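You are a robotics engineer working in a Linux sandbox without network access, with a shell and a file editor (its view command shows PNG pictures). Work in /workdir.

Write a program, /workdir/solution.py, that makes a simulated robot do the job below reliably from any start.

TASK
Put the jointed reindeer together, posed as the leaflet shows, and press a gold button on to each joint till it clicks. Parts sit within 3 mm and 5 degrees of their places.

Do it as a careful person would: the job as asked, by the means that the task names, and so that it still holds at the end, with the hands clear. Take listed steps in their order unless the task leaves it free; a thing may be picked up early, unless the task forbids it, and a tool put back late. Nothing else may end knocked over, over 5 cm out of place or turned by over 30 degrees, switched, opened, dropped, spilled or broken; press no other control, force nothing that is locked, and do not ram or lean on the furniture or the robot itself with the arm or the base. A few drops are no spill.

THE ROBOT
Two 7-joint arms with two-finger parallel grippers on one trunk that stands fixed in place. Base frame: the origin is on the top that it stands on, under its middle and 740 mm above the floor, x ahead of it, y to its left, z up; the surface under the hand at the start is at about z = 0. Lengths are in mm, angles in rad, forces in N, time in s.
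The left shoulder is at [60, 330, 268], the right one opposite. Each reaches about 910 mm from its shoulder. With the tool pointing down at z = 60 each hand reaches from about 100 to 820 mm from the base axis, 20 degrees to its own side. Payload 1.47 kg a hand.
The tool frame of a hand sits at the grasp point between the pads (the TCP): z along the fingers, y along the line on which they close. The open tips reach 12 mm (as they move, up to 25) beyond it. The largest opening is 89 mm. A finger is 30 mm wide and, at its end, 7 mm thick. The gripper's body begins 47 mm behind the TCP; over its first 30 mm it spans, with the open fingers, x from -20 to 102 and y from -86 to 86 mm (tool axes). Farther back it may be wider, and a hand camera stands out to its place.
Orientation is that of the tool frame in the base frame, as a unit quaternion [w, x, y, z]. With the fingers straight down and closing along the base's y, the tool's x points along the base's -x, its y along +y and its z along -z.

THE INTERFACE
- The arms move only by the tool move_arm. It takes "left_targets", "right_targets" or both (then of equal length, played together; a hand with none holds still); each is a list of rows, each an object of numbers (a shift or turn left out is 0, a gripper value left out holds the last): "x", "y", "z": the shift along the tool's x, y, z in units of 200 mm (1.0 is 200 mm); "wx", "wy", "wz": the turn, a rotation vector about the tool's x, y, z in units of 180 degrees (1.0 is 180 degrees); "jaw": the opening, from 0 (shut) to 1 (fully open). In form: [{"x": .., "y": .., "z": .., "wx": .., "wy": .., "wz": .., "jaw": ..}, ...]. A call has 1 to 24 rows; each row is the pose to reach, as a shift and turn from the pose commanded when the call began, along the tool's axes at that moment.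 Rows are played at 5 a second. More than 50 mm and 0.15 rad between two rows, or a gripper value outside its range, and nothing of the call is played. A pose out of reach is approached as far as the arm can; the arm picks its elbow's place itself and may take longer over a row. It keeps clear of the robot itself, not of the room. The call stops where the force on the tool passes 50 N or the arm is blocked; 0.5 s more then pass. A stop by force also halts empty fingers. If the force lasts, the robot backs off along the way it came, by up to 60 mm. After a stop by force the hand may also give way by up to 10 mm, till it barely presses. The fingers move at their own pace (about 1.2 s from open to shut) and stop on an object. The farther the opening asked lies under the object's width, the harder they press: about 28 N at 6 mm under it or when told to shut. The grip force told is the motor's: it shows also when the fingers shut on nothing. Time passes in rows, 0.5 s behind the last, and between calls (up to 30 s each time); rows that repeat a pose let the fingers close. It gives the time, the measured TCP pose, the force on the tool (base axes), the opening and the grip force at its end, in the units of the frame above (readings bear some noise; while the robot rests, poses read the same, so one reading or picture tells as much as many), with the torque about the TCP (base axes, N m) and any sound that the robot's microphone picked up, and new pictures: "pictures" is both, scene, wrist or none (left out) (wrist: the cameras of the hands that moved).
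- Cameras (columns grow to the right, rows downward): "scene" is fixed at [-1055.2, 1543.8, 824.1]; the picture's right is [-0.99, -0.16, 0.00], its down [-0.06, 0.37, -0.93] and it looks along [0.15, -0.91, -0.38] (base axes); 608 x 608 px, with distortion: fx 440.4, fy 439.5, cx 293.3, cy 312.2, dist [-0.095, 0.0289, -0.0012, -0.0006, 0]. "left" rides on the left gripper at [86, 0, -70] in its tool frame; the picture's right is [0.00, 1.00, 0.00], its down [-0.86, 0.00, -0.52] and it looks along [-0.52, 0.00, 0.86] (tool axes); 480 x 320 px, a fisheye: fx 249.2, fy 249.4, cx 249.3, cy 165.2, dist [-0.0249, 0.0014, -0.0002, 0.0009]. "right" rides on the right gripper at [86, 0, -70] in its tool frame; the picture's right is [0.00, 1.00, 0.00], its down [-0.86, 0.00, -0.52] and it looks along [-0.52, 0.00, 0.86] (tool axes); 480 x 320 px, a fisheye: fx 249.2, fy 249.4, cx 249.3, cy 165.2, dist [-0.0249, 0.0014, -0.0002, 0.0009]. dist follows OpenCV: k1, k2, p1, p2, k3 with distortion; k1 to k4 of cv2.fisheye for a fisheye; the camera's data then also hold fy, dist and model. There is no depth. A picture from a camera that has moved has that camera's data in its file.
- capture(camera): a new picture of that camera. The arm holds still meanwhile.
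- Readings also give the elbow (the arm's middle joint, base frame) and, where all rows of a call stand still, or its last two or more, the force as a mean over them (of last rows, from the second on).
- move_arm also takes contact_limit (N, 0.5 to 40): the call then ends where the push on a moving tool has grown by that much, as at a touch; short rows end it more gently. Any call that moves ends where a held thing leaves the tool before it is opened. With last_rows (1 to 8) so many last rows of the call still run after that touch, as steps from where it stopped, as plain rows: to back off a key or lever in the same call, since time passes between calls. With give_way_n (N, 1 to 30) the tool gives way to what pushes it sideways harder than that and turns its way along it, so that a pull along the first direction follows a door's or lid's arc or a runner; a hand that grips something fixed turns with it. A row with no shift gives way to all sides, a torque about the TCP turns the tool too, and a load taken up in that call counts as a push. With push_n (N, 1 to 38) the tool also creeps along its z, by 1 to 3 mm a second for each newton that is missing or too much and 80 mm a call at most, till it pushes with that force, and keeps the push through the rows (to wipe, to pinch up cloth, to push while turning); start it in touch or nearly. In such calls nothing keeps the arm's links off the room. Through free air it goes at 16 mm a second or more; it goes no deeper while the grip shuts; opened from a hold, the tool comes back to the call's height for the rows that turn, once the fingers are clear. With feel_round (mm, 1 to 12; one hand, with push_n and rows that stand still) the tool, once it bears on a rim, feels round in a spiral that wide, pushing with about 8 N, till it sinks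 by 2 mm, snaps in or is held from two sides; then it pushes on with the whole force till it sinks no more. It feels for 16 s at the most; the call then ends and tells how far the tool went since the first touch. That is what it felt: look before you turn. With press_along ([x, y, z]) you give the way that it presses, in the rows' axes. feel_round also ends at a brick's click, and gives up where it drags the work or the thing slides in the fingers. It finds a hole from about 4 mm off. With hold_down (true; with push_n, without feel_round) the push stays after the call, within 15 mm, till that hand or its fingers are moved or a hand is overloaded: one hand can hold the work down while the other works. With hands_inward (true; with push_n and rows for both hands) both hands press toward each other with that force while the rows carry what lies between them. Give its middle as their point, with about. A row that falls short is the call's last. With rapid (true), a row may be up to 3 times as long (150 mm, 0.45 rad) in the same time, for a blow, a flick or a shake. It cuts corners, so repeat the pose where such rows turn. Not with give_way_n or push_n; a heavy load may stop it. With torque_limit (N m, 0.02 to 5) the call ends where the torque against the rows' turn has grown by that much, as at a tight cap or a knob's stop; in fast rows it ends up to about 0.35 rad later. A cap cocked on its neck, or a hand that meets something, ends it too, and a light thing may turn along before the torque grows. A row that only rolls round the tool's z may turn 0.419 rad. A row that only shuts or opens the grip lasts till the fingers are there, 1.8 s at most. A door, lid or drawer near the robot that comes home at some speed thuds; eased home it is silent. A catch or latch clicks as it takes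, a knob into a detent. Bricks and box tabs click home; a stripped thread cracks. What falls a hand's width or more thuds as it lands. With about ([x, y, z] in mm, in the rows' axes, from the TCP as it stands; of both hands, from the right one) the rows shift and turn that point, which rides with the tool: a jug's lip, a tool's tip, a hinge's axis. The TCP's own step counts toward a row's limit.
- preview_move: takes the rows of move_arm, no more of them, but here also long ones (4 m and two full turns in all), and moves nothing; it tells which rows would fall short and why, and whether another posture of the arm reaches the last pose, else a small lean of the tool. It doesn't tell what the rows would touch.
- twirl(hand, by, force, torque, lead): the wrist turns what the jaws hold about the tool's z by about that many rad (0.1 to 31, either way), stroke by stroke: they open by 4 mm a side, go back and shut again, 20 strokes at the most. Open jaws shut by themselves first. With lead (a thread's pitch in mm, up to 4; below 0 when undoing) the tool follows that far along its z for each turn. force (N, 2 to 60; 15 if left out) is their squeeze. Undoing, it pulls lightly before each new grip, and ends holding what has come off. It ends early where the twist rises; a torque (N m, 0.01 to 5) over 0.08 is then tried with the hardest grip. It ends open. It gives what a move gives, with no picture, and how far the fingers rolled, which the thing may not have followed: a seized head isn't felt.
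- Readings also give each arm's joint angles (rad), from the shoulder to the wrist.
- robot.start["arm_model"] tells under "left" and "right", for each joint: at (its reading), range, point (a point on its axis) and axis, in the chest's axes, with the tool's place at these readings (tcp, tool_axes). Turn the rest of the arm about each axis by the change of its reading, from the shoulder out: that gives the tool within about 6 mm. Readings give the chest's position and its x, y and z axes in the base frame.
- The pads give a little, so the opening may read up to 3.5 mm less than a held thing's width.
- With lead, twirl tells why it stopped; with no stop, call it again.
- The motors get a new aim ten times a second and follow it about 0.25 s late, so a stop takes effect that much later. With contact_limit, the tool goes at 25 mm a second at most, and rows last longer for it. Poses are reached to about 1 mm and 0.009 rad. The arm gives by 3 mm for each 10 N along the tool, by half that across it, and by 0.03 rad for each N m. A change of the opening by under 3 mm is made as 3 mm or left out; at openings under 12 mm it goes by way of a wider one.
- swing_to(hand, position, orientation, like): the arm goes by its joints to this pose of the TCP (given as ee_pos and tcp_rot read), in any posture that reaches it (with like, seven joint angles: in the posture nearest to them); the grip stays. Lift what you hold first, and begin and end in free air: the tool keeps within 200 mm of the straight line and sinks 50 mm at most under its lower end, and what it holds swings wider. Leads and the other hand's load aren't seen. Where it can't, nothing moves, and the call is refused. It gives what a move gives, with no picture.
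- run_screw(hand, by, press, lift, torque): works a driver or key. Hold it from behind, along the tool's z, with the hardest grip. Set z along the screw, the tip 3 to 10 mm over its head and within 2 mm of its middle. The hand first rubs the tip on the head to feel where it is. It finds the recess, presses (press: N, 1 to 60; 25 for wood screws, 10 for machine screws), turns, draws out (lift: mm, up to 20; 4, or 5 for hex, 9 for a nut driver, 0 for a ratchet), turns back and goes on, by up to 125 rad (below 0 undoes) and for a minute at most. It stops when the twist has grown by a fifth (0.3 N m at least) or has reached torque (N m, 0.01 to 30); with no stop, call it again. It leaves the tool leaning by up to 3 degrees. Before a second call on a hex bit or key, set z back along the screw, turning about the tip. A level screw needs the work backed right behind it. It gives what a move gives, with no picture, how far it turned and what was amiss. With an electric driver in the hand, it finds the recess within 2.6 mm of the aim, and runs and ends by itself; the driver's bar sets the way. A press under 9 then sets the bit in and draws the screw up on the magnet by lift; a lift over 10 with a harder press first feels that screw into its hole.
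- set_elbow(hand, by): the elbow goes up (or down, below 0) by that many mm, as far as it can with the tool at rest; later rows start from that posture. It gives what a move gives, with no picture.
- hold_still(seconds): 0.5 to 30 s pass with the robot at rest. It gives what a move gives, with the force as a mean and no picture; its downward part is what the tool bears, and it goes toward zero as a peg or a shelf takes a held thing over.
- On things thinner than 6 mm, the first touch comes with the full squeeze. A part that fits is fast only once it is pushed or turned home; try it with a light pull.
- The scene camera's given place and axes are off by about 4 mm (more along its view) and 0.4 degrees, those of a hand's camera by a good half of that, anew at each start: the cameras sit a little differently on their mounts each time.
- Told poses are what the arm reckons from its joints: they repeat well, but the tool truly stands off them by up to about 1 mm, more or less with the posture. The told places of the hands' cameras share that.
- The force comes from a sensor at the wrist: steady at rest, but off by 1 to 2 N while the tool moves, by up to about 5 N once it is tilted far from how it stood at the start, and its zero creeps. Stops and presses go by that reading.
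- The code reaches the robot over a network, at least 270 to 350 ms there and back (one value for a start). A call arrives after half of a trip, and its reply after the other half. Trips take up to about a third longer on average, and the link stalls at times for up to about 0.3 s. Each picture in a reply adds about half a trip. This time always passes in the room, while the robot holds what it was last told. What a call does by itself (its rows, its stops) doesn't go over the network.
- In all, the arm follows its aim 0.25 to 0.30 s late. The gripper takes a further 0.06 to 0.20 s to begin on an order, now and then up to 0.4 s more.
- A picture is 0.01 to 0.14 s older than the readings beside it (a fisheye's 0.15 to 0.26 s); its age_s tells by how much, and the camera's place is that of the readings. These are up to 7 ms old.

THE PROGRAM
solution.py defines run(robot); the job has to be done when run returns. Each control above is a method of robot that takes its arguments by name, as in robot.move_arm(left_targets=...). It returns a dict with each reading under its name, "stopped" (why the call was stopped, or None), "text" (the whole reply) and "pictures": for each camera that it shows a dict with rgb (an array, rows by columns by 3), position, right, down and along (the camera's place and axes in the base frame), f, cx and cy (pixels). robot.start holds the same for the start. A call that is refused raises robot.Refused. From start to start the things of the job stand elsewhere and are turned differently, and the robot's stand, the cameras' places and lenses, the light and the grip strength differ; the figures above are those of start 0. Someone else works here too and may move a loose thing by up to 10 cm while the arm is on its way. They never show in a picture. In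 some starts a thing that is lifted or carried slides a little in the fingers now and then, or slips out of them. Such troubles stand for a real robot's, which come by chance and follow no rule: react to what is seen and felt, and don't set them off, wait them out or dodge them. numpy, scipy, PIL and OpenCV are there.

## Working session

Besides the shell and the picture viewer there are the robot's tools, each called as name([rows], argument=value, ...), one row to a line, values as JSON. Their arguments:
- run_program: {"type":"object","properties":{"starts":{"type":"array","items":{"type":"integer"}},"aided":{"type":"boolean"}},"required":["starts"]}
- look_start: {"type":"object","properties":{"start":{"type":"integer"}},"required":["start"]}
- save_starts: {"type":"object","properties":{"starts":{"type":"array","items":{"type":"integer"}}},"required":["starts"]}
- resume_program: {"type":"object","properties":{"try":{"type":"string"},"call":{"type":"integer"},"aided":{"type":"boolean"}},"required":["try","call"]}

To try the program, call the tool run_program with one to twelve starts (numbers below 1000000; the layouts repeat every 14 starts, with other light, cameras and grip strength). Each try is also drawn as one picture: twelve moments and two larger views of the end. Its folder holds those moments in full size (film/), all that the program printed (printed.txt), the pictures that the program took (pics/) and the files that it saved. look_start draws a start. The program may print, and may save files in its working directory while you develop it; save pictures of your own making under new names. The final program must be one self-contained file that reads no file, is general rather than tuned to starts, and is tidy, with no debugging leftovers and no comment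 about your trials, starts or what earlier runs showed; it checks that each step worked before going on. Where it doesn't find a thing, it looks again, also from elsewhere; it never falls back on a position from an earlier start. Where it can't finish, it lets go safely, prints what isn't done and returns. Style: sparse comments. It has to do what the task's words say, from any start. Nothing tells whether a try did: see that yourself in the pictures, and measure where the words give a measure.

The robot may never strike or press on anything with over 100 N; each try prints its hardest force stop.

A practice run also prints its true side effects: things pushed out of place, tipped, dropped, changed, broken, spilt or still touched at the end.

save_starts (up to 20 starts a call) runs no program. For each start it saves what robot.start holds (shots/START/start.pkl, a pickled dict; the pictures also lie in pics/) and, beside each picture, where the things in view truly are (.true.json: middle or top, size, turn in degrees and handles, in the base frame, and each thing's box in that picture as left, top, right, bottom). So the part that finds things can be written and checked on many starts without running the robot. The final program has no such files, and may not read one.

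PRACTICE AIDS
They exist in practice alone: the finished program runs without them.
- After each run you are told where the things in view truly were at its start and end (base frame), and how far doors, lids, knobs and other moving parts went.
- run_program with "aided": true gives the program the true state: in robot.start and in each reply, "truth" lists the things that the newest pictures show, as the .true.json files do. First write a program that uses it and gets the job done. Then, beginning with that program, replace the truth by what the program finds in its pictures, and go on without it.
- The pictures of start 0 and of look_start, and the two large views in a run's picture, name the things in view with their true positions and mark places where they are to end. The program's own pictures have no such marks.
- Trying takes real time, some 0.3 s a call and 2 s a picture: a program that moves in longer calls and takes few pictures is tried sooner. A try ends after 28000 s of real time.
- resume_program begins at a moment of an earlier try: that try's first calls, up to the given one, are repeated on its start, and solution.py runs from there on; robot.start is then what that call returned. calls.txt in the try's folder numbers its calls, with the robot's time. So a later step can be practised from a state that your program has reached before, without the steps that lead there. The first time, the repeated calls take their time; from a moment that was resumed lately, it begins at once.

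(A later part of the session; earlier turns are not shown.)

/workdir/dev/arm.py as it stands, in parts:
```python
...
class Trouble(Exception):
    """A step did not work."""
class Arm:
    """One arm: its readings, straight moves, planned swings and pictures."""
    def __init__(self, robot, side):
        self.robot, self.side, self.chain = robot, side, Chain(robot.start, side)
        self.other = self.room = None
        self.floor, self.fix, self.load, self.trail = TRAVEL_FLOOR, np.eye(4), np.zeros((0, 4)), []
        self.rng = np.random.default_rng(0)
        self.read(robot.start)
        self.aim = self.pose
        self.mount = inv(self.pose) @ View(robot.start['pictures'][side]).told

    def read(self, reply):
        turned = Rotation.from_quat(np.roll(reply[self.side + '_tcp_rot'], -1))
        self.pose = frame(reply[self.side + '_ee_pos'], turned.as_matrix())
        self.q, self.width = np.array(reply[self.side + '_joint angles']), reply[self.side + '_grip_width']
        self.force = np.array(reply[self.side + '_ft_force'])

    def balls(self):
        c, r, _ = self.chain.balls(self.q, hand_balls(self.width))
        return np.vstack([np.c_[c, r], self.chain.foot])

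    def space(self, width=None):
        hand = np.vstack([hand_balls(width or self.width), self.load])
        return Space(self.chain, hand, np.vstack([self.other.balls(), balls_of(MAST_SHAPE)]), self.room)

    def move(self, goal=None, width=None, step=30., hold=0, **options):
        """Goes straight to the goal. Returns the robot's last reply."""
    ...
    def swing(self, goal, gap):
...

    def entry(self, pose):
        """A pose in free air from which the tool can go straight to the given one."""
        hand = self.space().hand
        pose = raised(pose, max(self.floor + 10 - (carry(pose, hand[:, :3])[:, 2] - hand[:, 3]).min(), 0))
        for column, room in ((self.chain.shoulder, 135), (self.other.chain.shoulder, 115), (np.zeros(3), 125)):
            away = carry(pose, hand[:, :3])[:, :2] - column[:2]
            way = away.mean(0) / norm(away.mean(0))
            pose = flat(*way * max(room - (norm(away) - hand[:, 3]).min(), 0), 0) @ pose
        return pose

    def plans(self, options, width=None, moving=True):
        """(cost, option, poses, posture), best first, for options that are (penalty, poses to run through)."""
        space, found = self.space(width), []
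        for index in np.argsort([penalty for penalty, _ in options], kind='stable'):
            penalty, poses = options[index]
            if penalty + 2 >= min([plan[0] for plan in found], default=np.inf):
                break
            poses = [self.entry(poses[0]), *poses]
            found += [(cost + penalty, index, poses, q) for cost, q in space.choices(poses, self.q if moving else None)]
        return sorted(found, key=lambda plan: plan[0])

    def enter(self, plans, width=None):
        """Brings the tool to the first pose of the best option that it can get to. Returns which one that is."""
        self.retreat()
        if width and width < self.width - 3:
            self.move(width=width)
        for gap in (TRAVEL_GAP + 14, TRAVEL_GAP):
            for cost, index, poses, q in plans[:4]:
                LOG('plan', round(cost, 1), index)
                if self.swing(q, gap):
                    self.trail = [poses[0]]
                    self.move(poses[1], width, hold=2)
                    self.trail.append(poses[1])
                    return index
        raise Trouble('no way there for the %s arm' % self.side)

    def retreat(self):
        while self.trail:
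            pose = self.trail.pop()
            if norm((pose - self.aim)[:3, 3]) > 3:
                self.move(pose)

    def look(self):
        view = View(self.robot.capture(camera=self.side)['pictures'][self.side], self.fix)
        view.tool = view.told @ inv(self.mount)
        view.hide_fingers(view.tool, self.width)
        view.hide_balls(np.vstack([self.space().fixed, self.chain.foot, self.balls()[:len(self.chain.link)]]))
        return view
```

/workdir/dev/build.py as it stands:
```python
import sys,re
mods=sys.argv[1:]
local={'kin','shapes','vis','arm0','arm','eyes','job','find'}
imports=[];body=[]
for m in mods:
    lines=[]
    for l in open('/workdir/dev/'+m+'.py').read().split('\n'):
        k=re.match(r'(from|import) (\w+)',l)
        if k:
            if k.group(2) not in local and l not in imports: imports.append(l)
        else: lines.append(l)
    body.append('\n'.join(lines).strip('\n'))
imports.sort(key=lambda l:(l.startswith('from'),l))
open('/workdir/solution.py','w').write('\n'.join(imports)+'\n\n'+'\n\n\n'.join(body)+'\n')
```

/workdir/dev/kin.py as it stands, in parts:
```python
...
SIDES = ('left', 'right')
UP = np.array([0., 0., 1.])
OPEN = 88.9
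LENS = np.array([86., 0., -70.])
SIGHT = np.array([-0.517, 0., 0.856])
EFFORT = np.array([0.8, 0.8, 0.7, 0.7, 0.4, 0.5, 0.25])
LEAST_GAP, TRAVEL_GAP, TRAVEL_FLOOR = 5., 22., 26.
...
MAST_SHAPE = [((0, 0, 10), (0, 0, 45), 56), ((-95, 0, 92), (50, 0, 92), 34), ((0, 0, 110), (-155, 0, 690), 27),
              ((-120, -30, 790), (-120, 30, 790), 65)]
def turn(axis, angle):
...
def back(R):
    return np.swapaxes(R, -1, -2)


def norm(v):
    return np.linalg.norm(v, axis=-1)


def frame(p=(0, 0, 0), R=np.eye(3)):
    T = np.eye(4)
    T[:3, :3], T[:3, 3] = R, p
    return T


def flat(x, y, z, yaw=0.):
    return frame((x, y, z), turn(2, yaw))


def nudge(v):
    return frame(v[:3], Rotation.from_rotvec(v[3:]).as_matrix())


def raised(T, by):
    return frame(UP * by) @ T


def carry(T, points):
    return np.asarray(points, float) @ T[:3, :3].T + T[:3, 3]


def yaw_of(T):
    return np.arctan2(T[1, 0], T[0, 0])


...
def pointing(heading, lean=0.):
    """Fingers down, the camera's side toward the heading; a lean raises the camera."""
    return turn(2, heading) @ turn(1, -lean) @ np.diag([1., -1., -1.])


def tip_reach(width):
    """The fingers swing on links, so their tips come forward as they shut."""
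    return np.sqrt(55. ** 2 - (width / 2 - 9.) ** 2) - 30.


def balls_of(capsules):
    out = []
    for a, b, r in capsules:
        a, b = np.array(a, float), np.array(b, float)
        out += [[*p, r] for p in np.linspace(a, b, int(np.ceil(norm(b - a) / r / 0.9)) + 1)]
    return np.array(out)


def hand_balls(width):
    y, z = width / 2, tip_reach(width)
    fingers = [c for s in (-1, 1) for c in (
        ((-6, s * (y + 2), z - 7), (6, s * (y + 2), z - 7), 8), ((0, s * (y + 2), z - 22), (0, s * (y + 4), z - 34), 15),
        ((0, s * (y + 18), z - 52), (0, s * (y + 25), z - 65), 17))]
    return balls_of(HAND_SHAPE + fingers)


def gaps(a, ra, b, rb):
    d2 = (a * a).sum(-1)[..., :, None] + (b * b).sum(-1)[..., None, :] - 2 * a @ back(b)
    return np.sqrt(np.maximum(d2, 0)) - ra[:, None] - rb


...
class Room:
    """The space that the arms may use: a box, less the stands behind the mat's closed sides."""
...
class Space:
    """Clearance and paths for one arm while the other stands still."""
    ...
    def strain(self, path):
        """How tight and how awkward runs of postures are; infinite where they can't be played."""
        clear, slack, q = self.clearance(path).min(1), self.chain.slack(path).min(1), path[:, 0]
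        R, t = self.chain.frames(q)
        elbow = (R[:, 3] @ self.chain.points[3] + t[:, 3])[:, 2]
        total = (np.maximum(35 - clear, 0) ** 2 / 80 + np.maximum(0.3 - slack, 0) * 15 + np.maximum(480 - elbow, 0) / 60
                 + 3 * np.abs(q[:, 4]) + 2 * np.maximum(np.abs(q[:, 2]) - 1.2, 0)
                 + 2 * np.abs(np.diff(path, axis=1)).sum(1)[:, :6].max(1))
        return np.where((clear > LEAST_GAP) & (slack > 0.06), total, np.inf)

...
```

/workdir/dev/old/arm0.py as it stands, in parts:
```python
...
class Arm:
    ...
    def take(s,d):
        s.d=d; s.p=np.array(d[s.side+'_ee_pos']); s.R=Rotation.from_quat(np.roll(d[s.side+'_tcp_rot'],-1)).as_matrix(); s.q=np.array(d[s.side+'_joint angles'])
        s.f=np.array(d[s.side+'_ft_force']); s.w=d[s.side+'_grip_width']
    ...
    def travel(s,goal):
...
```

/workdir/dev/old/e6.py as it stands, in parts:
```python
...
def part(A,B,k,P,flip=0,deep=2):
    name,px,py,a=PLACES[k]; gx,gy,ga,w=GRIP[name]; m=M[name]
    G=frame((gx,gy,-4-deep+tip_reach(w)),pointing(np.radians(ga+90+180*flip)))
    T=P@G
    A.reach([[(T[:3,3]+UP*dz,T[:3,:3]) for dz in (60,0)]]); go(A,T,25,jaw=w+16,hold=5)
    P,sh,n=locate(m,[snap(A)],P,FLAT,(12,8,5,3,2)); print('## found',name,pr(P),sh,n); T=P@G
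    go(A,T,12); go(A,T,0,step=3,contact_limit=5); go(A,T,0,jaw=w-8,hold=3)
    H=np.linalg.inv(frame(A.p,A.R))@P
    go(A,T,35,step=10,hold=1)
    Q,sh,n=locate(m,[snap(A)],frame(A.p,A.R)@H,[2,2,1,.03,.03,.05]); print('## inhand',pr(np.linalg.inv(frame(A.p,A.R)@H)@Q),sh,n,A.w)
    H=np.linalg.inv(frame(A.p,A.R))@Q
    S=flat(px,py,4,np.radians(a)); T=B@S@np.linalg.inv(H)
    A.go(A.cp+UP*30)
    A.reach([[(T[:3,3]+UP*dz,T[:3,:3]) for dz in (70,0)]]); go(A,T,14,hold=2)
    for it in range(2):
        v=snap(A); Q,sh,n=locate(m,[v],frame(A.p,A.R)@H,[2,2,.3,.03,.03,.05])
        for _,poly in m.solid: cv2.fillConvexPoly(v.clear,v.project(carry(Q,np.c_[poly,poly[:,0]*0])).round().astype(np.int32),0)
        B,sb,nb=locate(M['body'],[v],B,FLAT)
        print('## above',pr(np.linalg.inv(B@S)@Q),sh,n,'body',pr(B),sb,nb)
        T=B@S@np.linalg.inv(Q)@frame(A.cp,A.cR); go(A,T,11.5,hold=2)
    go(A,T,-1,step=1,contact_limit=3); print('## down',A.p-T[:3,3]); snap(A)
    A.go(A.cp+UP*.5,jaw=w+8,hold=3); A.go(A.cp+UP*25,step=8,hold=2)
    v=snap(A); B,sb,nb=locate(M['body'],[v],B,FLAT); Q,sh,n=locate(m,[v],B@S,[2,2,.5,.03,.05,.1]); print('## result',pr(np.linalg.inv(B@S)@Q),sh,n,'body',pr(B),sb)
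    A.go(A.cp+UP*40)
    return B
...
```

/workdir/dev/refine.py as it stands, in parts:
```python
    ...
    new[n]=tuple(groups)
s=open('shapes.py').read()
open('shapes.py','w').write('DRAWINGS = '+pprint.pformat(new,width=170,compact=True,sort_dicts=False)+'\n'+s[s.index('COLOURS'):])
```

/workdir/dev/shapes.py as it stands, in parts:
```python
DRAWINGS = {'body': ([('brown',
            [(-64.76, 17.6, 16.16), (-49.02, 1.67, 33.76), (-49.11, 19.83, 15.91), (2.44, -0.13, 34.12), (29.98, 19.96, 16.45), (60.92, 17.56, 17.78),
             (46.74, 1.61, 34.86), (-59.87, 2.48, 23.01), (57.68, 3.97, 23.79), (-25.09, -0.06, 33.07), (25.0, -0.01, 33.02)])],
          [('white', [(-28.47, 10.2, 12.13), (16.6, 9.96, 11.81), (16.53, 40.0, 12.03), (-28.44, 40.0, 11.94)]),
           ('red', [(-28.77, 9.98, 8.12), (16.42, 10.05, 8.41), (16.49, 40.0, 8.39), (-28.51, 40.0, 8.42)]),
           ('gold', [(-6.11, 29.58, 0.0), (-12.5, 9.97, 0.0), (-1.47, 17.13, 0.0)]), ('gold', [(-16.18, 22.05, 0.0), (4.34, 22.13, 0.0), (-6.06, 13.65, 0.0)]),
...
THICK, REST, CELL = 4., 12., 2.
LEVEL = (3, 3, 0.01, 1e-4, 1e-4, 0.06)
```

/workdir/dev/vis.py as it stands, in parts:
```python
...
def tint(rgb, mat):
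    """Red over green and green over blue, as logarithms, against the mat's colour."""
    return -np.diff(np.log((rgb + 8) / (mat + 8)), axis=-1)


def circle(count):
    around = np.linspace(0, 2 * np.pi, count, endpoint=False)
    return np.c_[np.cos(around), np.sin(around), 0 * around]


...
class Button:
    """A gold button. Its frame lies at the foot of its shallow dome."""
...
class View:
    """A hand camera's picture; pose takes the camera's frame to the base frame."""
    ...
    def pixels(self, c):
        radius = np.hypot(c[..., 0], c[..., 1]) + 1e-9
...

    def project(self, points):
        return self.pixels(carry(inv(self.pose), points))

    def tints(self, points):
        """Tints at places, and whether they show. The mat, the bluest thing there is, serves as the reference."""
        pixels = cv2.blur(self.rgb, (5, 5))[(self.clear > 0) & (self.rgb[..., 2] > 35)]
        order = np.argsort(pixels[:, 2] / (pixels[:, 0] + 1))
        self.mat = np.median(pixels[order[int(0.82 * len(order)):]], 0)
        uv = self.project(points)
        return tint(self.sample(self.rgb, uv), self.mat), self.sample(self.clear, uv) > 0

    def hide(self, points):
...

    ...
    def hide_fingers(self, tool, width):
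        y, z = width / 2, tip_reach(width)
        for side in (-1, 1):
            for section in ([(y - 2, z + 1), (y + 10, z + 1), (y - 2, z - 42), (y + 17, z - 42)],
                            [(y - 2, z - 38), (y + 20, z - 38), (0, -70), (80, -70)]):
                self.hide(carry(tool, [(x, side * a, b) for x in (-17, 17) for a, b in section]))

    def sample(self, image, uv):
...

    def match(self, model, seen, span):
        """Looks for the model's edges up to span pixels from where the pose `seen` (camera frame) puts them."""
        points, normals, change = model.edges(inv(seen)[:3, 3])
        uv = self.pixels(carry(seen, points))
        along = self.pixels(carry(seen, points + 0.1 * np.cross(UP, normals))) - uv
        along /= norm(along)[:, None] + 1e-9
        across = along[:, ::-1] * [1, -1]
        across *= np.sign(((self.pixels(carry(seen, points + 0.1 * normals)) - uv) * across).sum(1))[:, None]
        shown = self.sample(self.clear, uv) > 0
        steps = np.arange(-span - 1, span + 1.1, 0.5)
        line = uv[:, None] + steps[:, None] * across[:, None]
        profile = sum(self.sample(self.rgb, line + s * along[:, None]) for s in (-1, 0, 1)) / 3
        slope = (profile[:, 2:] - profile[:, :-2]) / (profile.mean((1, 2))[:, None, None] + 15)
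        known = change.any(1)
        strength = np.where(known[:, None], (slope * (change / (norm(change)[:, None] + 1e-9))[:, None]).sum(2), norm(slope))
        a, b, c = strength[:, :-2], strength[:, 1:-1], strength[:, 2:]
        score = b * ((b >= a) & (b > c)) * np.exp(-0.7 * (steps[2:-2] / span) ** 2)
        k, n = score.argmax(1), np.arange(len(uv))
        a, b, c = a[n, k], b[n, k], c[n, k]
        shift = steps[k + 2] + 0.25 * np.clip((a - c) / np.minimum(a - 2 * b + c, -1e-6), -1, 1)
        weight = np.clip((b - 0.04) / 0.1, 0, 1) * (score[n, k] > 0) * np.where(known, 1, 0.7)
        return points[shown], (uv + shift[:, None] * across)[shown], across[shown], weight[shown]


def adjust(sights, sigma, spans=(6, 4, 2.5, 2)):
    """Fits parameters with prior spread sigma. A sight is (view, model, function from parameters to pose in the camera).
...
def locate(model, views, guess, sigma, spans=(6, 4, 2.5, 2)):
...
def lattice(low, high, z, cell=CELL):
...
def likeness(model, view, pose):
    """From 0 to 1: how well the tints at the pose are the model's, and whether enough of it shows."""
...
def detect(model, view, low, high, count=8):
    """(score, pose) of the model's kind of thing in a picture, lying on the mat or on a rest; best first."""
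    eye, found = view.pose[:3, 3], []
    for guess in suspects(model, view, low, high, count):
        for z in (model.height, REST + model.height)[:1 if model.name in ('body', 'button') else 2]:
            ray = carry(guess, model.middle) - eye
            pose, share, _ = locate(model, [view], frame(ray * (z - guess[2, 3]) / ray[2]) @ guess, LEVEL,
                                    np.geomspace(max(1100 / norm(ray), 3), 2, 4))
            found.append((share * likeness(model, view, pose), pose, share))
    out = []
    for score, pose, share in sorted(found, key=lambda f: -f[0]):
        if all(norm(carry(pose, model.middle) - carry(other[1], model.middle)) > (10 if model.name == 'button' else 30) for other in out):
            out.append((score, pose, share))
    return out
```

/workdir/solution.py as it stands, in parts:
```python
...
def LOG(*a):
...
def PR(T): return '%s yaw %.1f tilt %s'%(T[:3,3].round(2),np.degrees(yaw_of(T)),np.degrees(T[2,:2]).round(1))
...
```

View /tmp/m.png

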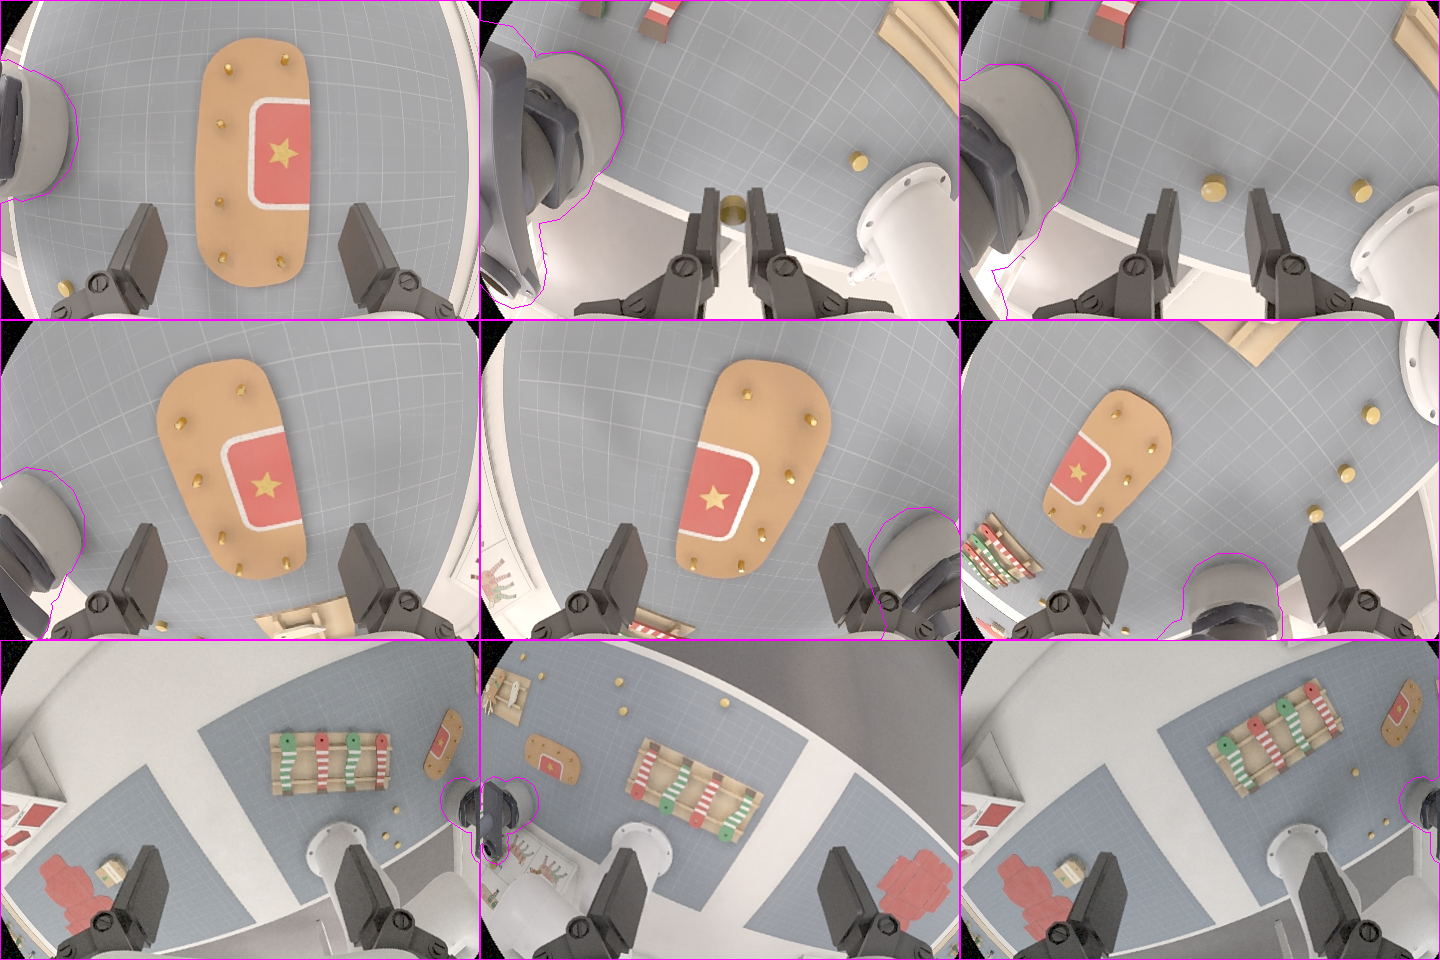

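```bash
cd /workdir/dev; python3 - <<'EOF'
s=open('kin.py').read()
s=s.replace("EFFORT = np.array([0.8, 0.8, 0.7, 0.7, 0.4, 0.5, 0.25])","EFFORT = np.array([0.8, 0.8, 0.7, 0.7, 0.7, 0.5, 0.25])")
s=s.replace("+ 3 * np.abs(q[:, 4]) + 2 * np.maximum(np.abs(q[:, 2]) - 1.2, 0)","+ 0.7 * np.abs(q[:, 4]) + 2 * np.maximum(np.abs(q[:, 2]) - 1.2, 0) + 5 * np.maximum(1.5 - q[:, 3], 0)")
s=s.replace("OPEN = 88.9\n","OPEN = 88.9\nHEADINGS = np.linspace(0, 2 * np.pi, 12, endpoint=False)\n")
open('kin.py','w').write(s)
s=open('vis.py').read()
s=s.replace(", pose, share))",", pose))").replace("for score, pose, share in sorted","for score, pose in sorted")
s=s.replace("[(y - 2, z + 1), (y + 10, z + 1), (y - 2, z - 42), (y + 17, z - 42)]","[(y - 1.5, z + 1), (y + 10, z + 1), (y - 1.5, z - 42), (y + 17, z - 42)]")
s=s.replace('''        pixels = cv2.blur(self.rgb, (5, 5))[(self.clear > 0) & (self.rgb[..., 2] > 35)]
        order = np.argsort(pixels[:, 2] / (pixels[:, 0] + 1))
        self.mat = np.median(pixels[order[int(0.82 * len(order)):]], 0)
        uv = self.project(points)
        return tint(self.sample(self.rgb, uv), self.mat), self.sample(self.clear, uv) > 0''','''        pixels = cv2.blur(self.rgb, (5, 5))[(self.clear > 0) & (self.rgb[..., 2] > 0.3 * self.rgb.mean())][::7]
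        order = np.argsort(pixels[:, 2] / (pixels[:, 0] + 1))
        mat, uv = np.median(pixels[order[int(0.82 * len(order)):]], 0), self.project(points)
        return tint(self.sample(self.rgb, uv), mat), self.sample(self.clear, uv) > 0''')
s+='''

class Table:
    """The work mat: where it lies, the room around it and what is on it."""

    def __init__(self, views, body, columns):
        grid = lattice((-400, -1300), (900, 1300), 0., 4.)
        steps, light, weight = np.zeros((2, *grid.shape[:2])), np.zeros(grid.shape[:2]), np.full(grid.shape[:2], 1e-3)
        for view in views:
            uv = view.project(grid)
            blue = np.log(view.sample(view.rgb, uv)[..., 2] + 10)
            shown = ndimage.binary_erosion(view.sample(view.clear, uv) > 0, iterations=2)
            steps += np.clip(np.gradient(blue), -0.1, 0.1) * shown
            light, weight = light + blue * shown, weight + shown
        a, b = (MAT_SIZE // 4).astype(int)
        along_y = ndimage.uniform_filter1d(steps[0] / weight, b, 1, origin=-(b // 2))
        along_x = ndimage.uniform_filter1d(steps[1] / weight, a, 0, origin=-(a // 2))
        score = along_y[a:, :-b] - along_y[:-a, :-b] + along_x[:-a, b:] - along_x[:-a, :-b]
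        corner = grid[:-a, :-b, :2]
        score[(np.abs(corner + MAT_SIZE / 2 - body[:2, 3]) > MAT_SIZE / 2 - 30).any(2)] = -1
        i, j = np.unravel_index(score.argmax(), score.shape)
        self.low, self.high, self.columns = corner[i, j], corner[i, j] + MAT_SIZE, columns

        # The dark floor shows past the open side; leaflets and a wall stand past the other.
        past = [light[rows, j:j + b].sum() / weight[rows, j:j + b].sum() for rows in (slice(i - 30, i - 10), slice(i + a + 10, i + a + 30))]
        low, high = np.minimum(self.low - (230, 160), -NEAR), np.maximum(self.high + (230, 160), NEAR)
        if past[0] < past[1]:
            self.room = Room(low - (300, 0), high, [(1, self.high[0])])
        else:
            self.room = Room(low, high + (300, 0), [(-1, self.low[0])])
        LOG('## mat', self.low, self.high, past, score.max())
        self.grid = lattice(self.low - 40, self.high + 40, 2.)
        self.taken = np.ones(self.grid.shape[:2], bool)
        for view in views:
            self.note(view)

    def note(self, view):
        tints, shown = view.tints(self.grid)
        shown &= norm(self.grid[..., :2] - view.pose[:2, 3]) < 1.4 * view.pose[2, 3]
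        self.taken[shown] = ndimage.binary_opening(norm(tints) > 0.27, np.ones((2, 2)))[shown]

    def cells(self, points):
        at = np.clip(((points[..., :2] - self.grid[0, 0, :2]) / CELL).round().astype(int), 0, np.array(self.taken.shape) - 1)
        return at[..., 0], at[..., 1]

    def distances(self, points):
        free = np.ones_like(self.taken)
        free[self.cells(points)] = False
        return ndimage.distance_transform_edt(free) * CELL

    def leeway(self, points, without):
        """How far places are from any thing, the one that covers `without` left aside."""
        others = self.taken & (self.distances(without) > 8)
        return (ndimage.distance_transform_edt(~others) * CELL)[self.cells(points)]

    def inset(self, points):
        return np.minimum(points[..., :2] - self.low, self.high - points[..., :2]).min(-1)

    def off_columns(self, points):
        """Distances from the left arm's foot, the right arm's and the mast's."""
        return norm(points[..., None, :2] - self.columns)
'''
open('vis.py','w').write(s)
s=open('shapes.py').read()
s+='''FREE = (3, 3, 3, 0.08, 0.08, 0.08)
MAT_SIZE = np.array([420., 860.])
NEAR = np.array([250., 480.])

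# Part, and its peg and angle in the body's frame, in the leaflet's order.
JOINTS = [('hind leg', -57.0, -15.1, -22.4), ('hind leg', -22.1, -18.3, -0.4), ('foreleg', 23.75, -18.45, 0.),
          ('foreleg', 58.65, -16.35, 23.7), ('tail', -64.9, 19.75, 49.3), ('head', 60.8, 19.25, -9.9)]
# Where each thing is held: x, y, the pads' direction and the width between them.
GRIPS = {'hind leg': (-2.3, -37., 74., 21.5), 'foreleg': (1., -40., 91.5, 20.3), 'tail': (-1.3, 19., 94.4, 21.5),
         'head': (8., 16.6, 64.2, 28.), 'button': (0., 0., 0., 14.)}
'''
open('shapes.py','w').write(s)
s=open('arm.py').read()
s=s.replace("        self.other = self.room = None\n","        self.other = self.home = self.thing = self.held = None\n        self.parked = self.calibrated = False\n")
s=s.replace("        self.floor, self.fix, self.load, self.trail = TRAVEL_FLOOR, np.eye(4), np.zeros((0, 4)), []\n","        self.floor, self.fix, self.trail = 280., np.eye(4), []\n")
s=s.replace("""View(robot.start['pictures'][side]).told
""","""View(robot.start['pictures'][side]).told
        balls = self.balls()
        self.room = Room(np.minimum(balls[:, :2].min(0) - 80, -NEAR), np.maximum(balls[:, :2].max(0) + 80, NEAR[1]))
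""")
s=s.replace('''    def balls(self):
        c, r, _ = self.chain.balls(self.q, hand_balls(self.width))''','''    def balls(self, q=None):
        c, r, _ = self.chain.balls(self.q if q is None else q, hand_balls(self.width))''')
s=s.replace('''    def space(self, width=None):
        hand = np.vstack([hand_balls(width or self.width), self.load])
        return Space(self.chain, hand, np.vstack([self.other.balls(), balls_of(MAST_SHAPE)]), self.room)''','''    def space(self, width=None, other=None):
        hand = hand_balls(width or self.width)
        if self.thing:
            load = carry(self.held, self.thing.points[::24]) + UP * (self.thing.height - 4)
            hand = np.vstack([hand, np.c_[load, [4] * len(load)]])
        return Space(self.chain, hand, np.vstack([self.other.balls(other), balls_of(MAST_SHAPE)]), self.room)''')
s=s.replace("""    def entry(self, pose):
        \"\"\"A pose in free air from which the tool can go straight to the given one.\"\"\"
        hand = self.space().hand
""","""    def entry(self, pose, hand):
        \"\"\"A pose in free air from which the tool can go straight to the given one.\"\"\"
""")
s=s.replace("def plans(self, options, width=None, moving=True):","def plans(self, options, width=None, moving=True, limit=np.inf):")
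s=s.replace("space, found = self.space(width), []","space, found = self.space(width, self.other.home), []").replace("self.entry(poses[0])","self.entry(poses[0], space.hand)")
s=s.replace("min([plan[0] for plan in found], default=np.inf)","min([plan[0] for plan in found] + [limit])")
a=s.index("    def enter(");b=s.index("    def retreat(")
s=s[:a]+'''    def travel(self, postures):
        """Swings to the first of the postures that it finds a way to. Returns which one that is."""
        self.retreat()
        self.parked = False
        for gap in TRAVEL_GAP + np.array([14, 30, 0, 14]):
            for index, q in enumerate(postures):
                if self.swing(q, gap):
                    return index
        raise Trouble('no way there for the %s arm' % self.side)

    def enter(self, plans, width=None):
        """Brings the tool to the first pose of the best option that it can get to. Returns which one that is."""
        self.other.park()
        self.retreat()
        if width and width < self.width - 3:
            self.move(width=width)
        LOG('plans', [(round(p[0], 1), int(p[1])) for p in plans[:4]])
        _, index, poses, _ = plans[self.travel([plan[3] for plan in plans[:4]])]
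        self.trail = poses[:1]
        self.move(poses[1], width, hold=1 + int(abs((width or self.width) - self.width) / 14))
        self.trail = poses[:2]
        return index

    def park(self):
        if self.home is not None and not self.parked:
            self.travel([self.home])
            self.parked = True

    def lower(self, goal, step=2.):
        """Goes down to the goal unless it touches something first. Returns the height that is left."""
        self.move(goal, step=step, contact_limit=3.)
        return self.pose[2, 3] - goal[2, 3]

'''+s[b:]
s=s.replace("        view.tool = view.told @ inv(self.mount)\n","        view.tool, view.calibrated = view.told @ inv(self.mount), self.calibrated\n")
open('arm.py','w').write(s)
EOF
cat > job.py <<'EOF'
from arm import *


def seat(joint):
    _, x, y, angle = JOINTS[joint]
    return flat(x, y, THICK, np.radians(angle))


def grip(model, heading, lean=0., bite=7.):
    """The tool's pose in a thing's frame. A leaning tool holds it near the pads' low corner."""
    x, y, along, width = GRIPS[model.name]
    R = pointing(np.radians(along) + heading, lean)
    if not lean:
        return frame((x, y, tip_reach(width) - model.height + (2.5 if model.name == 'button' else 0.6)), R)
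    level = R[:, 0] * [1, 1, 0] / np.cos(lean)
    corner = np.array([x, y, 0.8 - model.height]) - np.sign(lean) * level * bite
    return frame(corner - R @ [-15 * np.sign(lean), 0, tip_reach(width)], R)


def fingertips(tool, width, opening):
    return carry(tool, [(x, s * y, tip_reach(width)) for x in (-15, -7, 0, 7, 15) for s in (-1, 1)
                        for y in (width / 2 + 3, opening / 2 + 7)])


class Job:
    def __init__(self, robot):
        self.arms = left, right = [Arm(robot, side) for side in SIDES]
        left.other, right.other = right, left
        self.models = {model.name: model for model in [*map(Plate, DRAWINGS), Button()]}
        self.leads = {name: [] for name in self.models}
        self.figure = np.vstack([self.models['body'].area] + [carry(seat(k), self.models[joint[0]].area) for k, joint in enumerate(JOINTS)])
        self.table = self.body = None
        self.fitted, self.buttoned = set(), set()
        self.rng = np.random.default_rng(0)

    # Looking

    def survey(self):
        """Parks both arms high, and finds the mat and first leads to the things."""
        def lookout(arm, y, heading):
            side = np.sign(arm.chain.shoulder[1])
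            arm.enter(arm.plans([(8 * abs(off), [frame((295, side * y, 320), pointing(side * heading + off, 0.15))])
                                 for off in (0, -0.4, 0.4, -0.9, 0.9)], OPEN), OPEN)
            return arm.look()

        for arm in self.arms:
            arm.move(raised(arm.aim, max(310 - arm.aim[2, 3], 0)))
        views = [lookout(arm, 320, -0.6) for arm in self.arms]
        for arm in self.arms:
            arm.home, arm.parked = arm.q, True
        for y, heading in ((90, 0.5), (300, -1.5), (150, -0.8)):
            views += [lookout(arm, y, heading) for arm in self.arms]
            found = [f for view in views for f in detect(self.models['body'], view, (-100, -900), (500, 900), 3)]
            score, self.body = max(found, key=lambda f: f[0], default=(0, None))
            if score > 0.6:
                break
        else:
            raise Trouble('the body is nowhere to be seen')
        self.table = Table(views, self.body, np.array([arm.chain.shoulder[:2] for arm in self.arms] + [(0, 0)]))
        for arm in self.arms:
            arm.room, arm.floor = self.table.room, TRAVEL_FLOOR
        for name, model in self.models.items():
            for _, pose in sorted((f for view in views for f in self.loose(model, view, 0.5)), key=lambda f: f[0]):
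                self.lead(name, carry(pose, model.middle))
            LOG('## leads', name, [p[:2].round() for p in self.leads[name][::-1]])

    def lead(self, name, place):
        self.leads[name] = [other for other in self.leads[name] if norm(other[:2] - place[:2]) > 20] + [place]

    def choose(self, options, width=None):
        """The arm that is best placed for any of its options, and its plans."""
        best, chosen = np.inf, None
        for arm in sorted(self.arms, key=lambda arm: arm.parked):
            change = 2. * (arm.parked and not arm.other.parked)
            plans = arm.plans(options(arm), width, limit=best - change)
            if plans and plans[0][0] + change < best:
                best, chosen = plans[0][0] + change, (arm, plans)
        if not chosen:
            raise Trouble('out of reach')
        return chosen

    def outlooks(self, place, distance, leans=(0.54, 0.25, 0.)):
        """Options from which a hand camera has a free view of the place."""
        columns = np.vstack([balls_of(MAST_SHAPE)] + [arm.chain.foot for arm in self.arms])
        away = place[:2] - self.table.columns[self.table.off_columns(place).argmin()]
        options = []
        for heading, lean, shift in itertools.product(HEADINGS, leans, (0, 70)):
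            R = pointing(heading, lean)
            eye = place + np.r_[away, 0] / norm(away) * shift - R @ SIGHT * distance
            if gaps(np.linspace(place, eye, 12)[1:], np.zeros(11), columns[:, :3], columns[:, 3]).min() > 15:
                options.append((5 * (leans[0] - lean) + shift / 18 + self.rng.random(), [frame(eye - R @ LENS, R)]))
        return options

    def look_at(self, place, distance=200.):
        options = self.outlooks(np.r_[place[:2], 8.], distance)
        arm, plans = self.choose(lambda arm: [(cost + 6 * (not arm.calibrated), poses) for cost, poses in options], 70.)
        arm.enter(plans, 70.)
        view = arm.look()
        self.table.note(view)
        return view

    def loose(self, model, view, least):
        """(score, pose) of the things of a kind in a picture that are not part of the figure."""
        taken = [carry(self.body @ seat(k), model.middle) for k in (self.buttoned if model.name == 'button' else self.fitted)]
        out = []
        for score, pose in detect(model, view, self.table.low - 40, self.table.high + 40, 14 if model.name == 'button' else 8):
            place = carry(pose, model.middle)
            if model.name == 'button':
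                score -= 0.15 * (norm(view.tints(place + 19 * circle(16))[0]) > 0.3).mean()
            if score > least and all(norm(place[:2] - other[:2]) > 12 for other in taken):
                out.append((score, pose))
            LOG('   seen', model.name, round(score, 2), PR(pose))
        return sorted(out, key=lambda f: -f[0])

    def find(self, name):
        """A loose thing's pose, and the close picture that shows it. Where the leads give out, the whole mat is searched."""
        model, leads = self.models[name], self.leads
        spots = lattice(self.table.low + 50, self.table.high, 0., 152.).reshape(-1, 3)
        spots = sorted(spots, key=lambda spot: -norm(spot - (leads[name] or [self.body[:3, 3]])[-1]))
        for _ in range(40):
            if not leads[name] and not spots:
                break
            place = (leads[name] or spots).pop()
            try:
                view = self.look_at(place, 230. if name == 'body' else 190.)
            except Trouble:
                continue
            for score, pose in self.loose(model, view, 0.55):
                middle = carry(pose, model.middle)
                if norm(middle[:2] - place[:2]) < 40:
                    leads[name] = [other for other in leads[name] if norm(other[:2] - middle[:2]) > 20]
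                    LOG('## found', name, round(score, 2), PR(pose))
                    return pose, view
                self.lead(name, middle)
        raise Trouble('no loose %s is to be seen' % name)

    def track_body(self, view):
        pose, share, _ = locate(self.models['body'], [view], self.body, LEVEL, (10, 6, 4, 2.5, 2))
        LOG('## body', PR(pose), round(share, 2))
        if share < 0.5:
            raise Trouble('the body is not where it was')
        self.body = pose

    def track_held(self, arm, view):
        """Measures how the thing sits in the fingers, and hides it in the picture."""
        model, guess = arm.thing, view.tool @ arm.held
        if model.name == 'button':
            pose, share, _ = locate(model, [view], guess, (2, 2, 0.01, 1e-4, 1e-4, 1e-4), (6, 3, 2))
        else:
            pose, share, _ = locate(model, [view], guess, LEVEL, (12, 8, 5, 3, 2))
            slid, better, _ = locate(model, [view], pose, FREE, (10, 8, 6, 4, 3, 2))
            LOG('   free', PR(inv(pose) @ slid), round(better, 2))
            if better > share + 0.06:
                pose, share = slid, better
        LOG('## held', PR(inv(guess) @ pose), round(share, 2))
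        if share < 0.5:
            raise Trouble('the %s does not sit in the fingers as it did' % model.name)
        arm.held = inv(view.tool) @ pose
        view.hide(carry(pose, np.vstack([model.points, model.points - UP * (model.height + 1)])))

    def measure(self, joint, view):
        """By how much a part is turned from its pose in the leaflet; None unless it sits on its peg."""
        home = self.body @ seat(joint)
        model = self.models[JOINTS[joint][0]]
        droop = nudge([0, 0, 0, *np.cross(UP, model.middle) * 1.6 / (model.middle @ model.middle)])
        best = (0.55, None)
        for angle in (0, 0.12, -0.12, 0.25, -0.25, 0.4, -0.4):
            pose, share, _ = locate(model, [view], home @ flat(0, 0, 0, angle) @ droop, (0.7, 0.7, 0.1, 0.01, 0.01, 0.1), (8, 5, 3, 2))
            off = inv(home) @ pose
            if share > best[0] and norm(off[:3, 3]) < 2:
                best = share, yaw_of(off)
            LOG('## measure', joint, PR(off), round(share, 2))
            if best[0] > 0.75:
                break
        return best[1]

    def calibrate(self, arm):
        """Finds how the camera sits on its mount, from pictures of the body taken from several sides."""
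        model, views = self.models['body'], []
        options = self.outlooks(self.body[:3, 3], 150., (0.,))
        for _ in range(3):
            spread = [(cost + sum(14 * max(poses[0][:3, 0] @ v.tool[:3, 0] + 0.4, 0) ** 2 for v in views), poses) for cost, poses in options]
            arm.enter(arm.plans(spread, 70.), 70.)
            views.append(arm.look())
            self.track_body(views[-1])
        sights = [(v, model, lambda x, v=v: inv(v.pose @ nudge(x[:6])) @ self.body @ nudge(x[6:])) for v in views]
        x, share, _ = adjust(sights, (1.5, 1.5, 1.5, 0.005, 0.005, 0.005, 3, 3, 0.01, 1e-3, 1e-3, 0.05), (10, 6, 4, 2.5, 2))
        LOG('## cal', arm.side, x[:3], x[3:6] * 1000, share, [round(yaw_of(v.tool), 1) for v in views])
        if share < 0.9 - 0.04 * len(self.fitted) or norm(x[:3]) > 7:
            raise Trouble('the pictures of the body do not agree')
        arm.fix, arm.calibrated, self.body = arm.fix @ nudge(x[:6]), True, self.body @ flat(*x[6:8], 0, x[11])

    # Handling

    def grips(self, model, pose):
        """(penalty, tool's pose in the thing's frame, whether it is upright) of the ways to take a thing."""
        width = GRIPS[model.name][3]
        if model.name == 'button':
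            styles = [(0, 0., 0), (20, -0.25, 8), (20, 0.3, 8), (22, -0.42, 7), (25, -0.42, 11), (24, 0.6, 5), (28, 0.9, 4)]
            headings = np.r_[HEADINGS, HEADINGS + HEADINGS[1] / 2]
        else:
            styles, headings = [(0, 0., 0)] + [(20 + 20 * lean, s * lean, 2) for lean in (0.15, 0.3) for s in (-1, 1)], (0, np.pi)
        found = [(cost, grip(model, heading, lean, bite), not lean) for cost, lean, bite in styles for heading in headings]
        tips = np.array([fingertips(pose @ hold, width, width + SPARE) for _, hold, _ in found])
        crowd = np.maximum(5 - self.table.leeway(tips, carry(pose, model.area)), 0) * (pose[2, 3] < model.height + 8)
        on_foot = ((self.table.off_columns(tips).min(-1) < 66) & (tips[..., 2] < 11)).any(1)
        return [(cost + 4 * c.max() + 4 * c.mean() + self.rng.random(), hold, upright)
                for (cost, hold, upright), c, barred in zip(found, crowd, on_foot) if not barred]

    def placings(self, model, joint, held):
        """Options that bring a thing, held as given, on to its joint."""
        home = self.body @ seat(joint)
        if model.name != 'button':
            goals = [(0, home @ inv(held))]
        else:
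            inward = self.body[:3, 3] - home[:3, 3]
            goals = [flat(*home[:3, 3] + UP * model.height, heading) @ inv(held) for heading in HEADINGS]
            goals = [(2.5 - 2.5 * goal[:3, 0] @ inward / norm(inward), goal) for goal in goals]
        return [(cost, [raised(goal, 14), goal]) for cost, goal in goals]

    def fetch(self, name, joint):
        """Takes up a thing for a joint. One that can only be taken awkwardly is first set down in the open."""
        model, opening = self.models[name], GRIPS[name][3] + SPARE

        @functools.cache
        def later(arm, heading):
            plans = arm.plans(self.placings(model, joint, inv(grip(model, heading))), opening - 6, False) if arm.calibrated else []
            return min(plans[0][0], DETOUR) if plans else DETOUR

        def onward(arm, hold, upright):
            turned = name != 'button' and hold[:3, 0] @ grip(model, 0)[:3, 0] < 0
            return later(arm, np.pi * turned) if upright else DETOUR

        for _ in range(3):
            pose, view = self.find(name)
            self.lead(name, carry(pose, model.middle))
            grips = self.grips(model, pose)
            arm, plans = self.choose(lambda arm: [(cost + onward(arm, hold, upright), [raised(pose @ hold, 22), pose @ hold])
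                                                  for cost, hold, upright in grips], opening)
            _, hold, upright = grips[arm.enter(plans, opening)]
            self.pick(arm, model, pose, view, hold)
            if onward(arm, hold, upright) < DETOUR:
                self.track_held(arm, arm.look())
                return arm
            self.set_down(arm)
        raise Trouble('the %s cannot be brought to its place' % name)

    def pick(self, arm, model, pose, earlier, hold):
        view = arm.look()
        now, share, _ = locate(model, [view], pose, LEVEL, (12, 8, 5, 3, 2))
        LOG('## pick', model.name, PR(inv(pose) @ now), round(share, 2), PR(hold))
        if view.calibrated and earlier.calibrated and (share < 0.7 or norm(carry(now - pose, model.middle)) > 2.5):
            now, share, _ = locate(model, [earlier, view], pose, FREE, (14, 10, 8, 5, 3, 2))
            LOG('## pick free', PR(now), round(share, 2))
        if share < 0.65 or likeness(model, view, now) < 0.35 or carry(now, model.middle)[2] < model.height - 1.5:
            raise Trouble('the %s is not where it was' % model.name)
        self.clasp(arm, now @ hold, GRIPS[model.name][3])
        arm.thing, arm.held = model, inv(arm.pose) @ now
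        arm.held[1, 3] -= carry(arm.held, (*GRIPS[model.name][:2], 0))[1]
        self.leads[model.name].pop()
        self.table.taken &= (self.table.distances(carry(now, model.area)) > 8) | (now[2, 3] > model.height + 2)
        arm.move(raised(arm.aim, 22), step=10)
        arm.retreat()

    def clasp(self, arm, goal, width):
        arm.move(raised(goal, 12))
        if arm.lower(goal, 3.) > 2:
            raise Trouble('the fingers met something')
        arm.move(raised(arm.aim, goal[2, 3] - arm.pose[2, 3]))
        arm.move(width=0., hold=1)
        if abs(arm.width - width) > 4:
            arm.move(width=max(arm.width, width) + 8)
            raise Trouble('the fingers missed')

    def set_down(self, arm):
        """Lays what the arm holds on a free spot from which it is easy to take."""
        model, table = arm.thing, self.table
        size = max(norm(model.points - model.middle).max(), 24.)
        spots = table.grid[::8, ::8].reshape(-1, 3)
        figure = carry(self.body, self.figure)
        free = np.min([table.leeway(spots, figure), table.distances(figure)[table.cells(spots)], table.inset(spots) - 15], 0) - size
        reach = table.off_columns(spots)
        worker = reach[:, [other.calibrated for other in self.arms] + [False]].min(1)
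        cost = (norm(spots - arm.pose[:3, 3]) / 60 + np.maximum(15 - free, 0) + np.maximum(worker - 420, 0) / 10
                + np.maximum([185, 185, 140] - reach, 0).max(1) / 4)
        below = np.r_[model.middle[:2], -model.height]
        options = []
        for _ in range(3):
            spot = spots[cost.argmin()]
            goals = [flat(*spot[:2], 0.3, heading) @ frame(-below) @ inv(arm.held) for heading in HEADINGS]
            options += [(cost.min(), [raised(goal, 22), goal]) for goal in goals]
            cost[norm(spots - spot) < 60] = np.inf
        goal = options[arm.enter(arm.plans(options, arm.width + 8))][1][1]
        arm.lower(goal, 3.)
        self.release(arm)

    def release(self, arm):
        self.lead(arm.thing.name, carry(arm.pose @ arm.held, arm.thing.middle))
        arm.thing = None
        arm.move(width=arm.width + 7)
        arm.move(raised(arm.aim, 22), step=8, hold=1)
        arm.trail = arm.trail[:1]

    # The steps

    def make_room(self):
        """Slides the body, by one of its pegs, to where its limbs and the hands have room."""
        table, model = self.table, self.models['body']
        holds = [seat(k) @ grip(self.models[joint[0]], 0) for k, joint in enumerate(JOINTS)]
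        outline = np.vstack([self.figure[::17]] + [fingertips(hold, 22, 30) for hold in holds])
        work = np.array([T[:3, 3] for T in holds + [seat(k) for k in range(6)]])
        moves = np.mgrid[-160:161:8, -120:121:8, -4:5].reshape(3, -1).T * [1, 1, 0.12]

        def moved(points, share=1.):
            turned = points @ back(turn(2, moves[:, 2] * share) @ self.body[:3, :3])
            return turned + (self.body[:3, 3] + moves * [share, share, 0])[:, None]

        own, shape, reach = carry(self.body, model.area), moved(outline), table.off_columns(moved(work)).min(1)
        free = np.min([table.leeway(shape, own), table.inset(shape) + 10, table.off_columns(shape).min(-1) - 63], (0, 2))
        swept = np.hstack([moved(model.points[model.rim][::9], share) for share in (0.25, 0.5, 0.75)])
        cramp = np.maximum(14 - free, 0) ** 2 / 8 + (np.maximum([165, 165, 135] - reach, 0) ** 2).sum(1) / 90
        cost = (cramp + np.maximum(5 - table.leeway(swept, own).min(1), 0) * 4 + norm(moves[:, :2]) / 30
                + 4 * np.abs(moves[:, 2]) + 2.5 * moves.any(1))
        dx, dy, angle = moves[cost.argmin()]
        LOG('## room', dx, dy, angle, cost.min(), free[cost.argmin()], reach[cost.argmin()], 'stay', cost[~moves.any(1)])
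        if not (dx or dy or angle):
            return False
        target = flat(dx, dy, 0) @ self.body @ flat(0, 0, 0, angle)
        holds = [frame((x, y, tip_reach(PEG) + 2), pointing(heading)) for _, x, y, _ in JOINTS for heading in HEADINGS]
        options = [(norm(hold[:2, 3]) / 20, [raised(self.body @ hold, 22), self.body @ hold, target @ hold]) for hold in holds]
        arm, plans = self.choose(lambda arm: options * arm.calibrated, PEG + SPARE)
        hold = holds[arm.enter(plans, PEG + SPARE)]
        self.track_body(arm.look())
        self.clasp(arm, self.body @ hold, PEG)
        arm.trail = []
        arm.move(raised(target @ hold, 0.5), step=6)
        self.body = target
        arm.move(width=PEG + 10)
        arm.move(raised(arm.aim, 22), step=10)
        arm.trail = [arm.entry(arm.aim, hand_balls(arm.width))]
        return True

    def fit(self, joint):
        """Sets a part on its peg."""
        name = JOINTS[joint][0]
        arm = self.fetch(name, joint)
        arm.enter(arm.plans(self.placings(arm.thing, joint, arm.held), arm.width + 8))
        self.thread(arm, lambda: self.body @ seat(joint), 9.)
        self.release(arm)
        view = arm.look()
        self.track_body(view)
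        if self.measure(joint, view) is None:
            raise Trouble('the %s is not on its peg' % name)
        self.leads[name].pop()
        self.fitted.add(joint)

    def thread(self, arm, home, depth):
        """Lowers the held thing's hole over a peg that stands out by depth, feeling for it if need be."""
        for dx, dy in PROBES:
            view = arm.look()
            self.track_held(arm, view)
            self.track_body(view)
            goal = home() @ inv(arm.held) @ flat(dx, dy, 0)
            above = raised(goal, depth + 2.5)
            arm.move(above, hold=1)
            miss = flat(*(above - arm.pose)[:2, 3] * 0.7, 0)
            arm.move(miss @ raised(above, -1))
            left = arm.lower(miss @ raised(goal, 0.3), 1.5)
            LOG('## thread', dx, dy, left, (arm.pose - goal)[:2, 3])
            if left < 3.2:
                return goal
            arm.move(raised(arm.aim, 4), hold=1)
        raise Trouble('the %s does not go on to its peg' % arm.thing.name)

    def button(self, joint):
        """Presses a button on to a joint till it clicks."""
        arm = self.fetch('button', joint)
        options = self.placings(arm.thing, joint, arm.held)
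        goal = options[arm.enter(arm.plans(options, arm.width + 8))][1][1]
        place = inv(self.body) @ goal @ arm.held
        goal = self.thread(arm, lambda: self.body @ place, 5.)
        for push in (3.5, 2, 2, 2, 2, 2):
            heard = arm.move(raised(arm.aim, -push), step=1.2)['text'].partition('heard:')[2]
            if 'snap' in heard or 'click' in heard:
                self.buttoned.add(joint)
            LOG('## push', (arm.pose - goal)[:3, 3], arm.force, heard[:20])
            if joint in self.buttoned or arm.force[2] > 30:
                break
        arm.move(raised(arm.aim, (arm.pose - arm.aim)[2, 3] + 0.5))
        self.release(arm)
        if joint not in self.buttoned:
            raise Trouble('the button did not click')
        self.leads['button'].pop()

    def straighten(self, joint, angle):
        """Turns a part about its peg."""
        model = self.models[JOINTS[joint][0]]
        width = GRIPS[model.name][3]
        holds = [raised(grip(model, heading), -1. if 'leg' in model.name else 0.) for heading in (0, np.pi)]

        def poses(hold):
            home = self.body @ seat(joint)
            return [raised(home @ flat(0, 0, 0, angle) @ hold, 22), home @ flat(0, 0, 0, angle) @ hold, home @ hold]

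        arm, plans = self.choose(lambda arm: [(0, poses(hold)) for hold in holds] * arm.calibrated, width + 9)
        hold = holds[arm.enter(plans, width + 9)]
        self.track_body(arm.look())
        _, start, end = poses(hold)
        self.clasp(arm, start, width)
        arm.move(end, step=2)
        arm.move(width=width + 7)
        arm.move(raised(arm.aim, 22), step=8)

    def review(self):
        """Looks at the figure, and puts right whatever has shifted."""
        for _ in range(10):
            self.lead('body', self.body[:3, 3])
            self.body, view = self.find('body')
            self.track_body(view)
            angles = {joint: self.measure(joint, view) for joint in self.fitted}
            self.fitted -= {joint for joint, angle in angles.items() if angle is None} - self.buttoned
            crooked = [(joint, angle) for joint, angle in angles.items()
                       if angle and abs(angle) > np.radians(3.8 if joint in self.buttoned else 2.2)]
            reach = self.table.off_columns(self.body[:3, 3])[:2]
            for arm, distance in zip(self.arms, reach):
                if not arm.calibrated and distance <= max(reach.min(), 520):
                    self.calibrate(arm)
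            if crooked:
                self.straighten(*crooked[0])
            elif self.fitted or not self.make_room():
                return
        raise Trouble('the figure does not stay as it is posed')

    def recover(self):
        """Empties the hands and takes them back into free air."""
        for arm in self.arms:
            if arm.parked:
                continue
            if arm.thing:
                arm.move(hold=2, contact_limit=20.)
                if arm.width < 6:
                    self.lead(arm.thing.name, arm.pose[:3, 3])
                    arm.thing = None
            if arm.pose[2, 3] < 55:
                arm.move(raised(arm.aim, 20), step=8)
            arm.trail = [arm.entry(arm.aim, arm.space().hand)]
            if arm.thing:
                self.set_down(arm)

    def work(self):
        if self.table is None:
            self.survey()
        self.review()
        for joint in range(6):
            if joint not in self.fitted:
                self.fit(joint)
        for joint in BUTTON_ORDER:
            if joint not in self.buttoned:
                self.review()
                if len(self.fitted) < 6:
                    raise Trouble('a part has come off')
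                self.button(joint)
        self.review()

    def undone(self):
        return ([JOINTS[k][0] for k in range(6) if k not in self.fitted]
                + ['button on the ' + JOINTS[k][0] for k in range(6) if k not in self.buttoned])


def run(robot):
    job, done, failures = Job(robot), False, collections.Counter()
    while not done and failures[len(job.undone())] < 8:
        try:
            if failures:
                job.recover()
            job.work()
            done = True
        except (Trouble, robot.Refused) as trouble:
            print('Trying again:', trouble)
            LOG('## TROUBLE', trouble)
            failures[len(job.undone())] += 1
    for step in [job.recover] * (not done) + [arm.park for arm in job.arms]:
        try:
            step()
        except (Trouble, robot.Refused) as trouble:
            print('While clearing the hands:', trouble)
    print('The reindeer is finished.' if done else 'Not done: ' + ', '.join(job.undone() or ['the pose']))
EOF
sed -i '1a import collections\nimport functools\nimport itertools' job.py
python3 build.py kin shapes vis arm dbg0 job; wc ../solution.py
```

```text
 1317  8362 67889 ../solution.py
```

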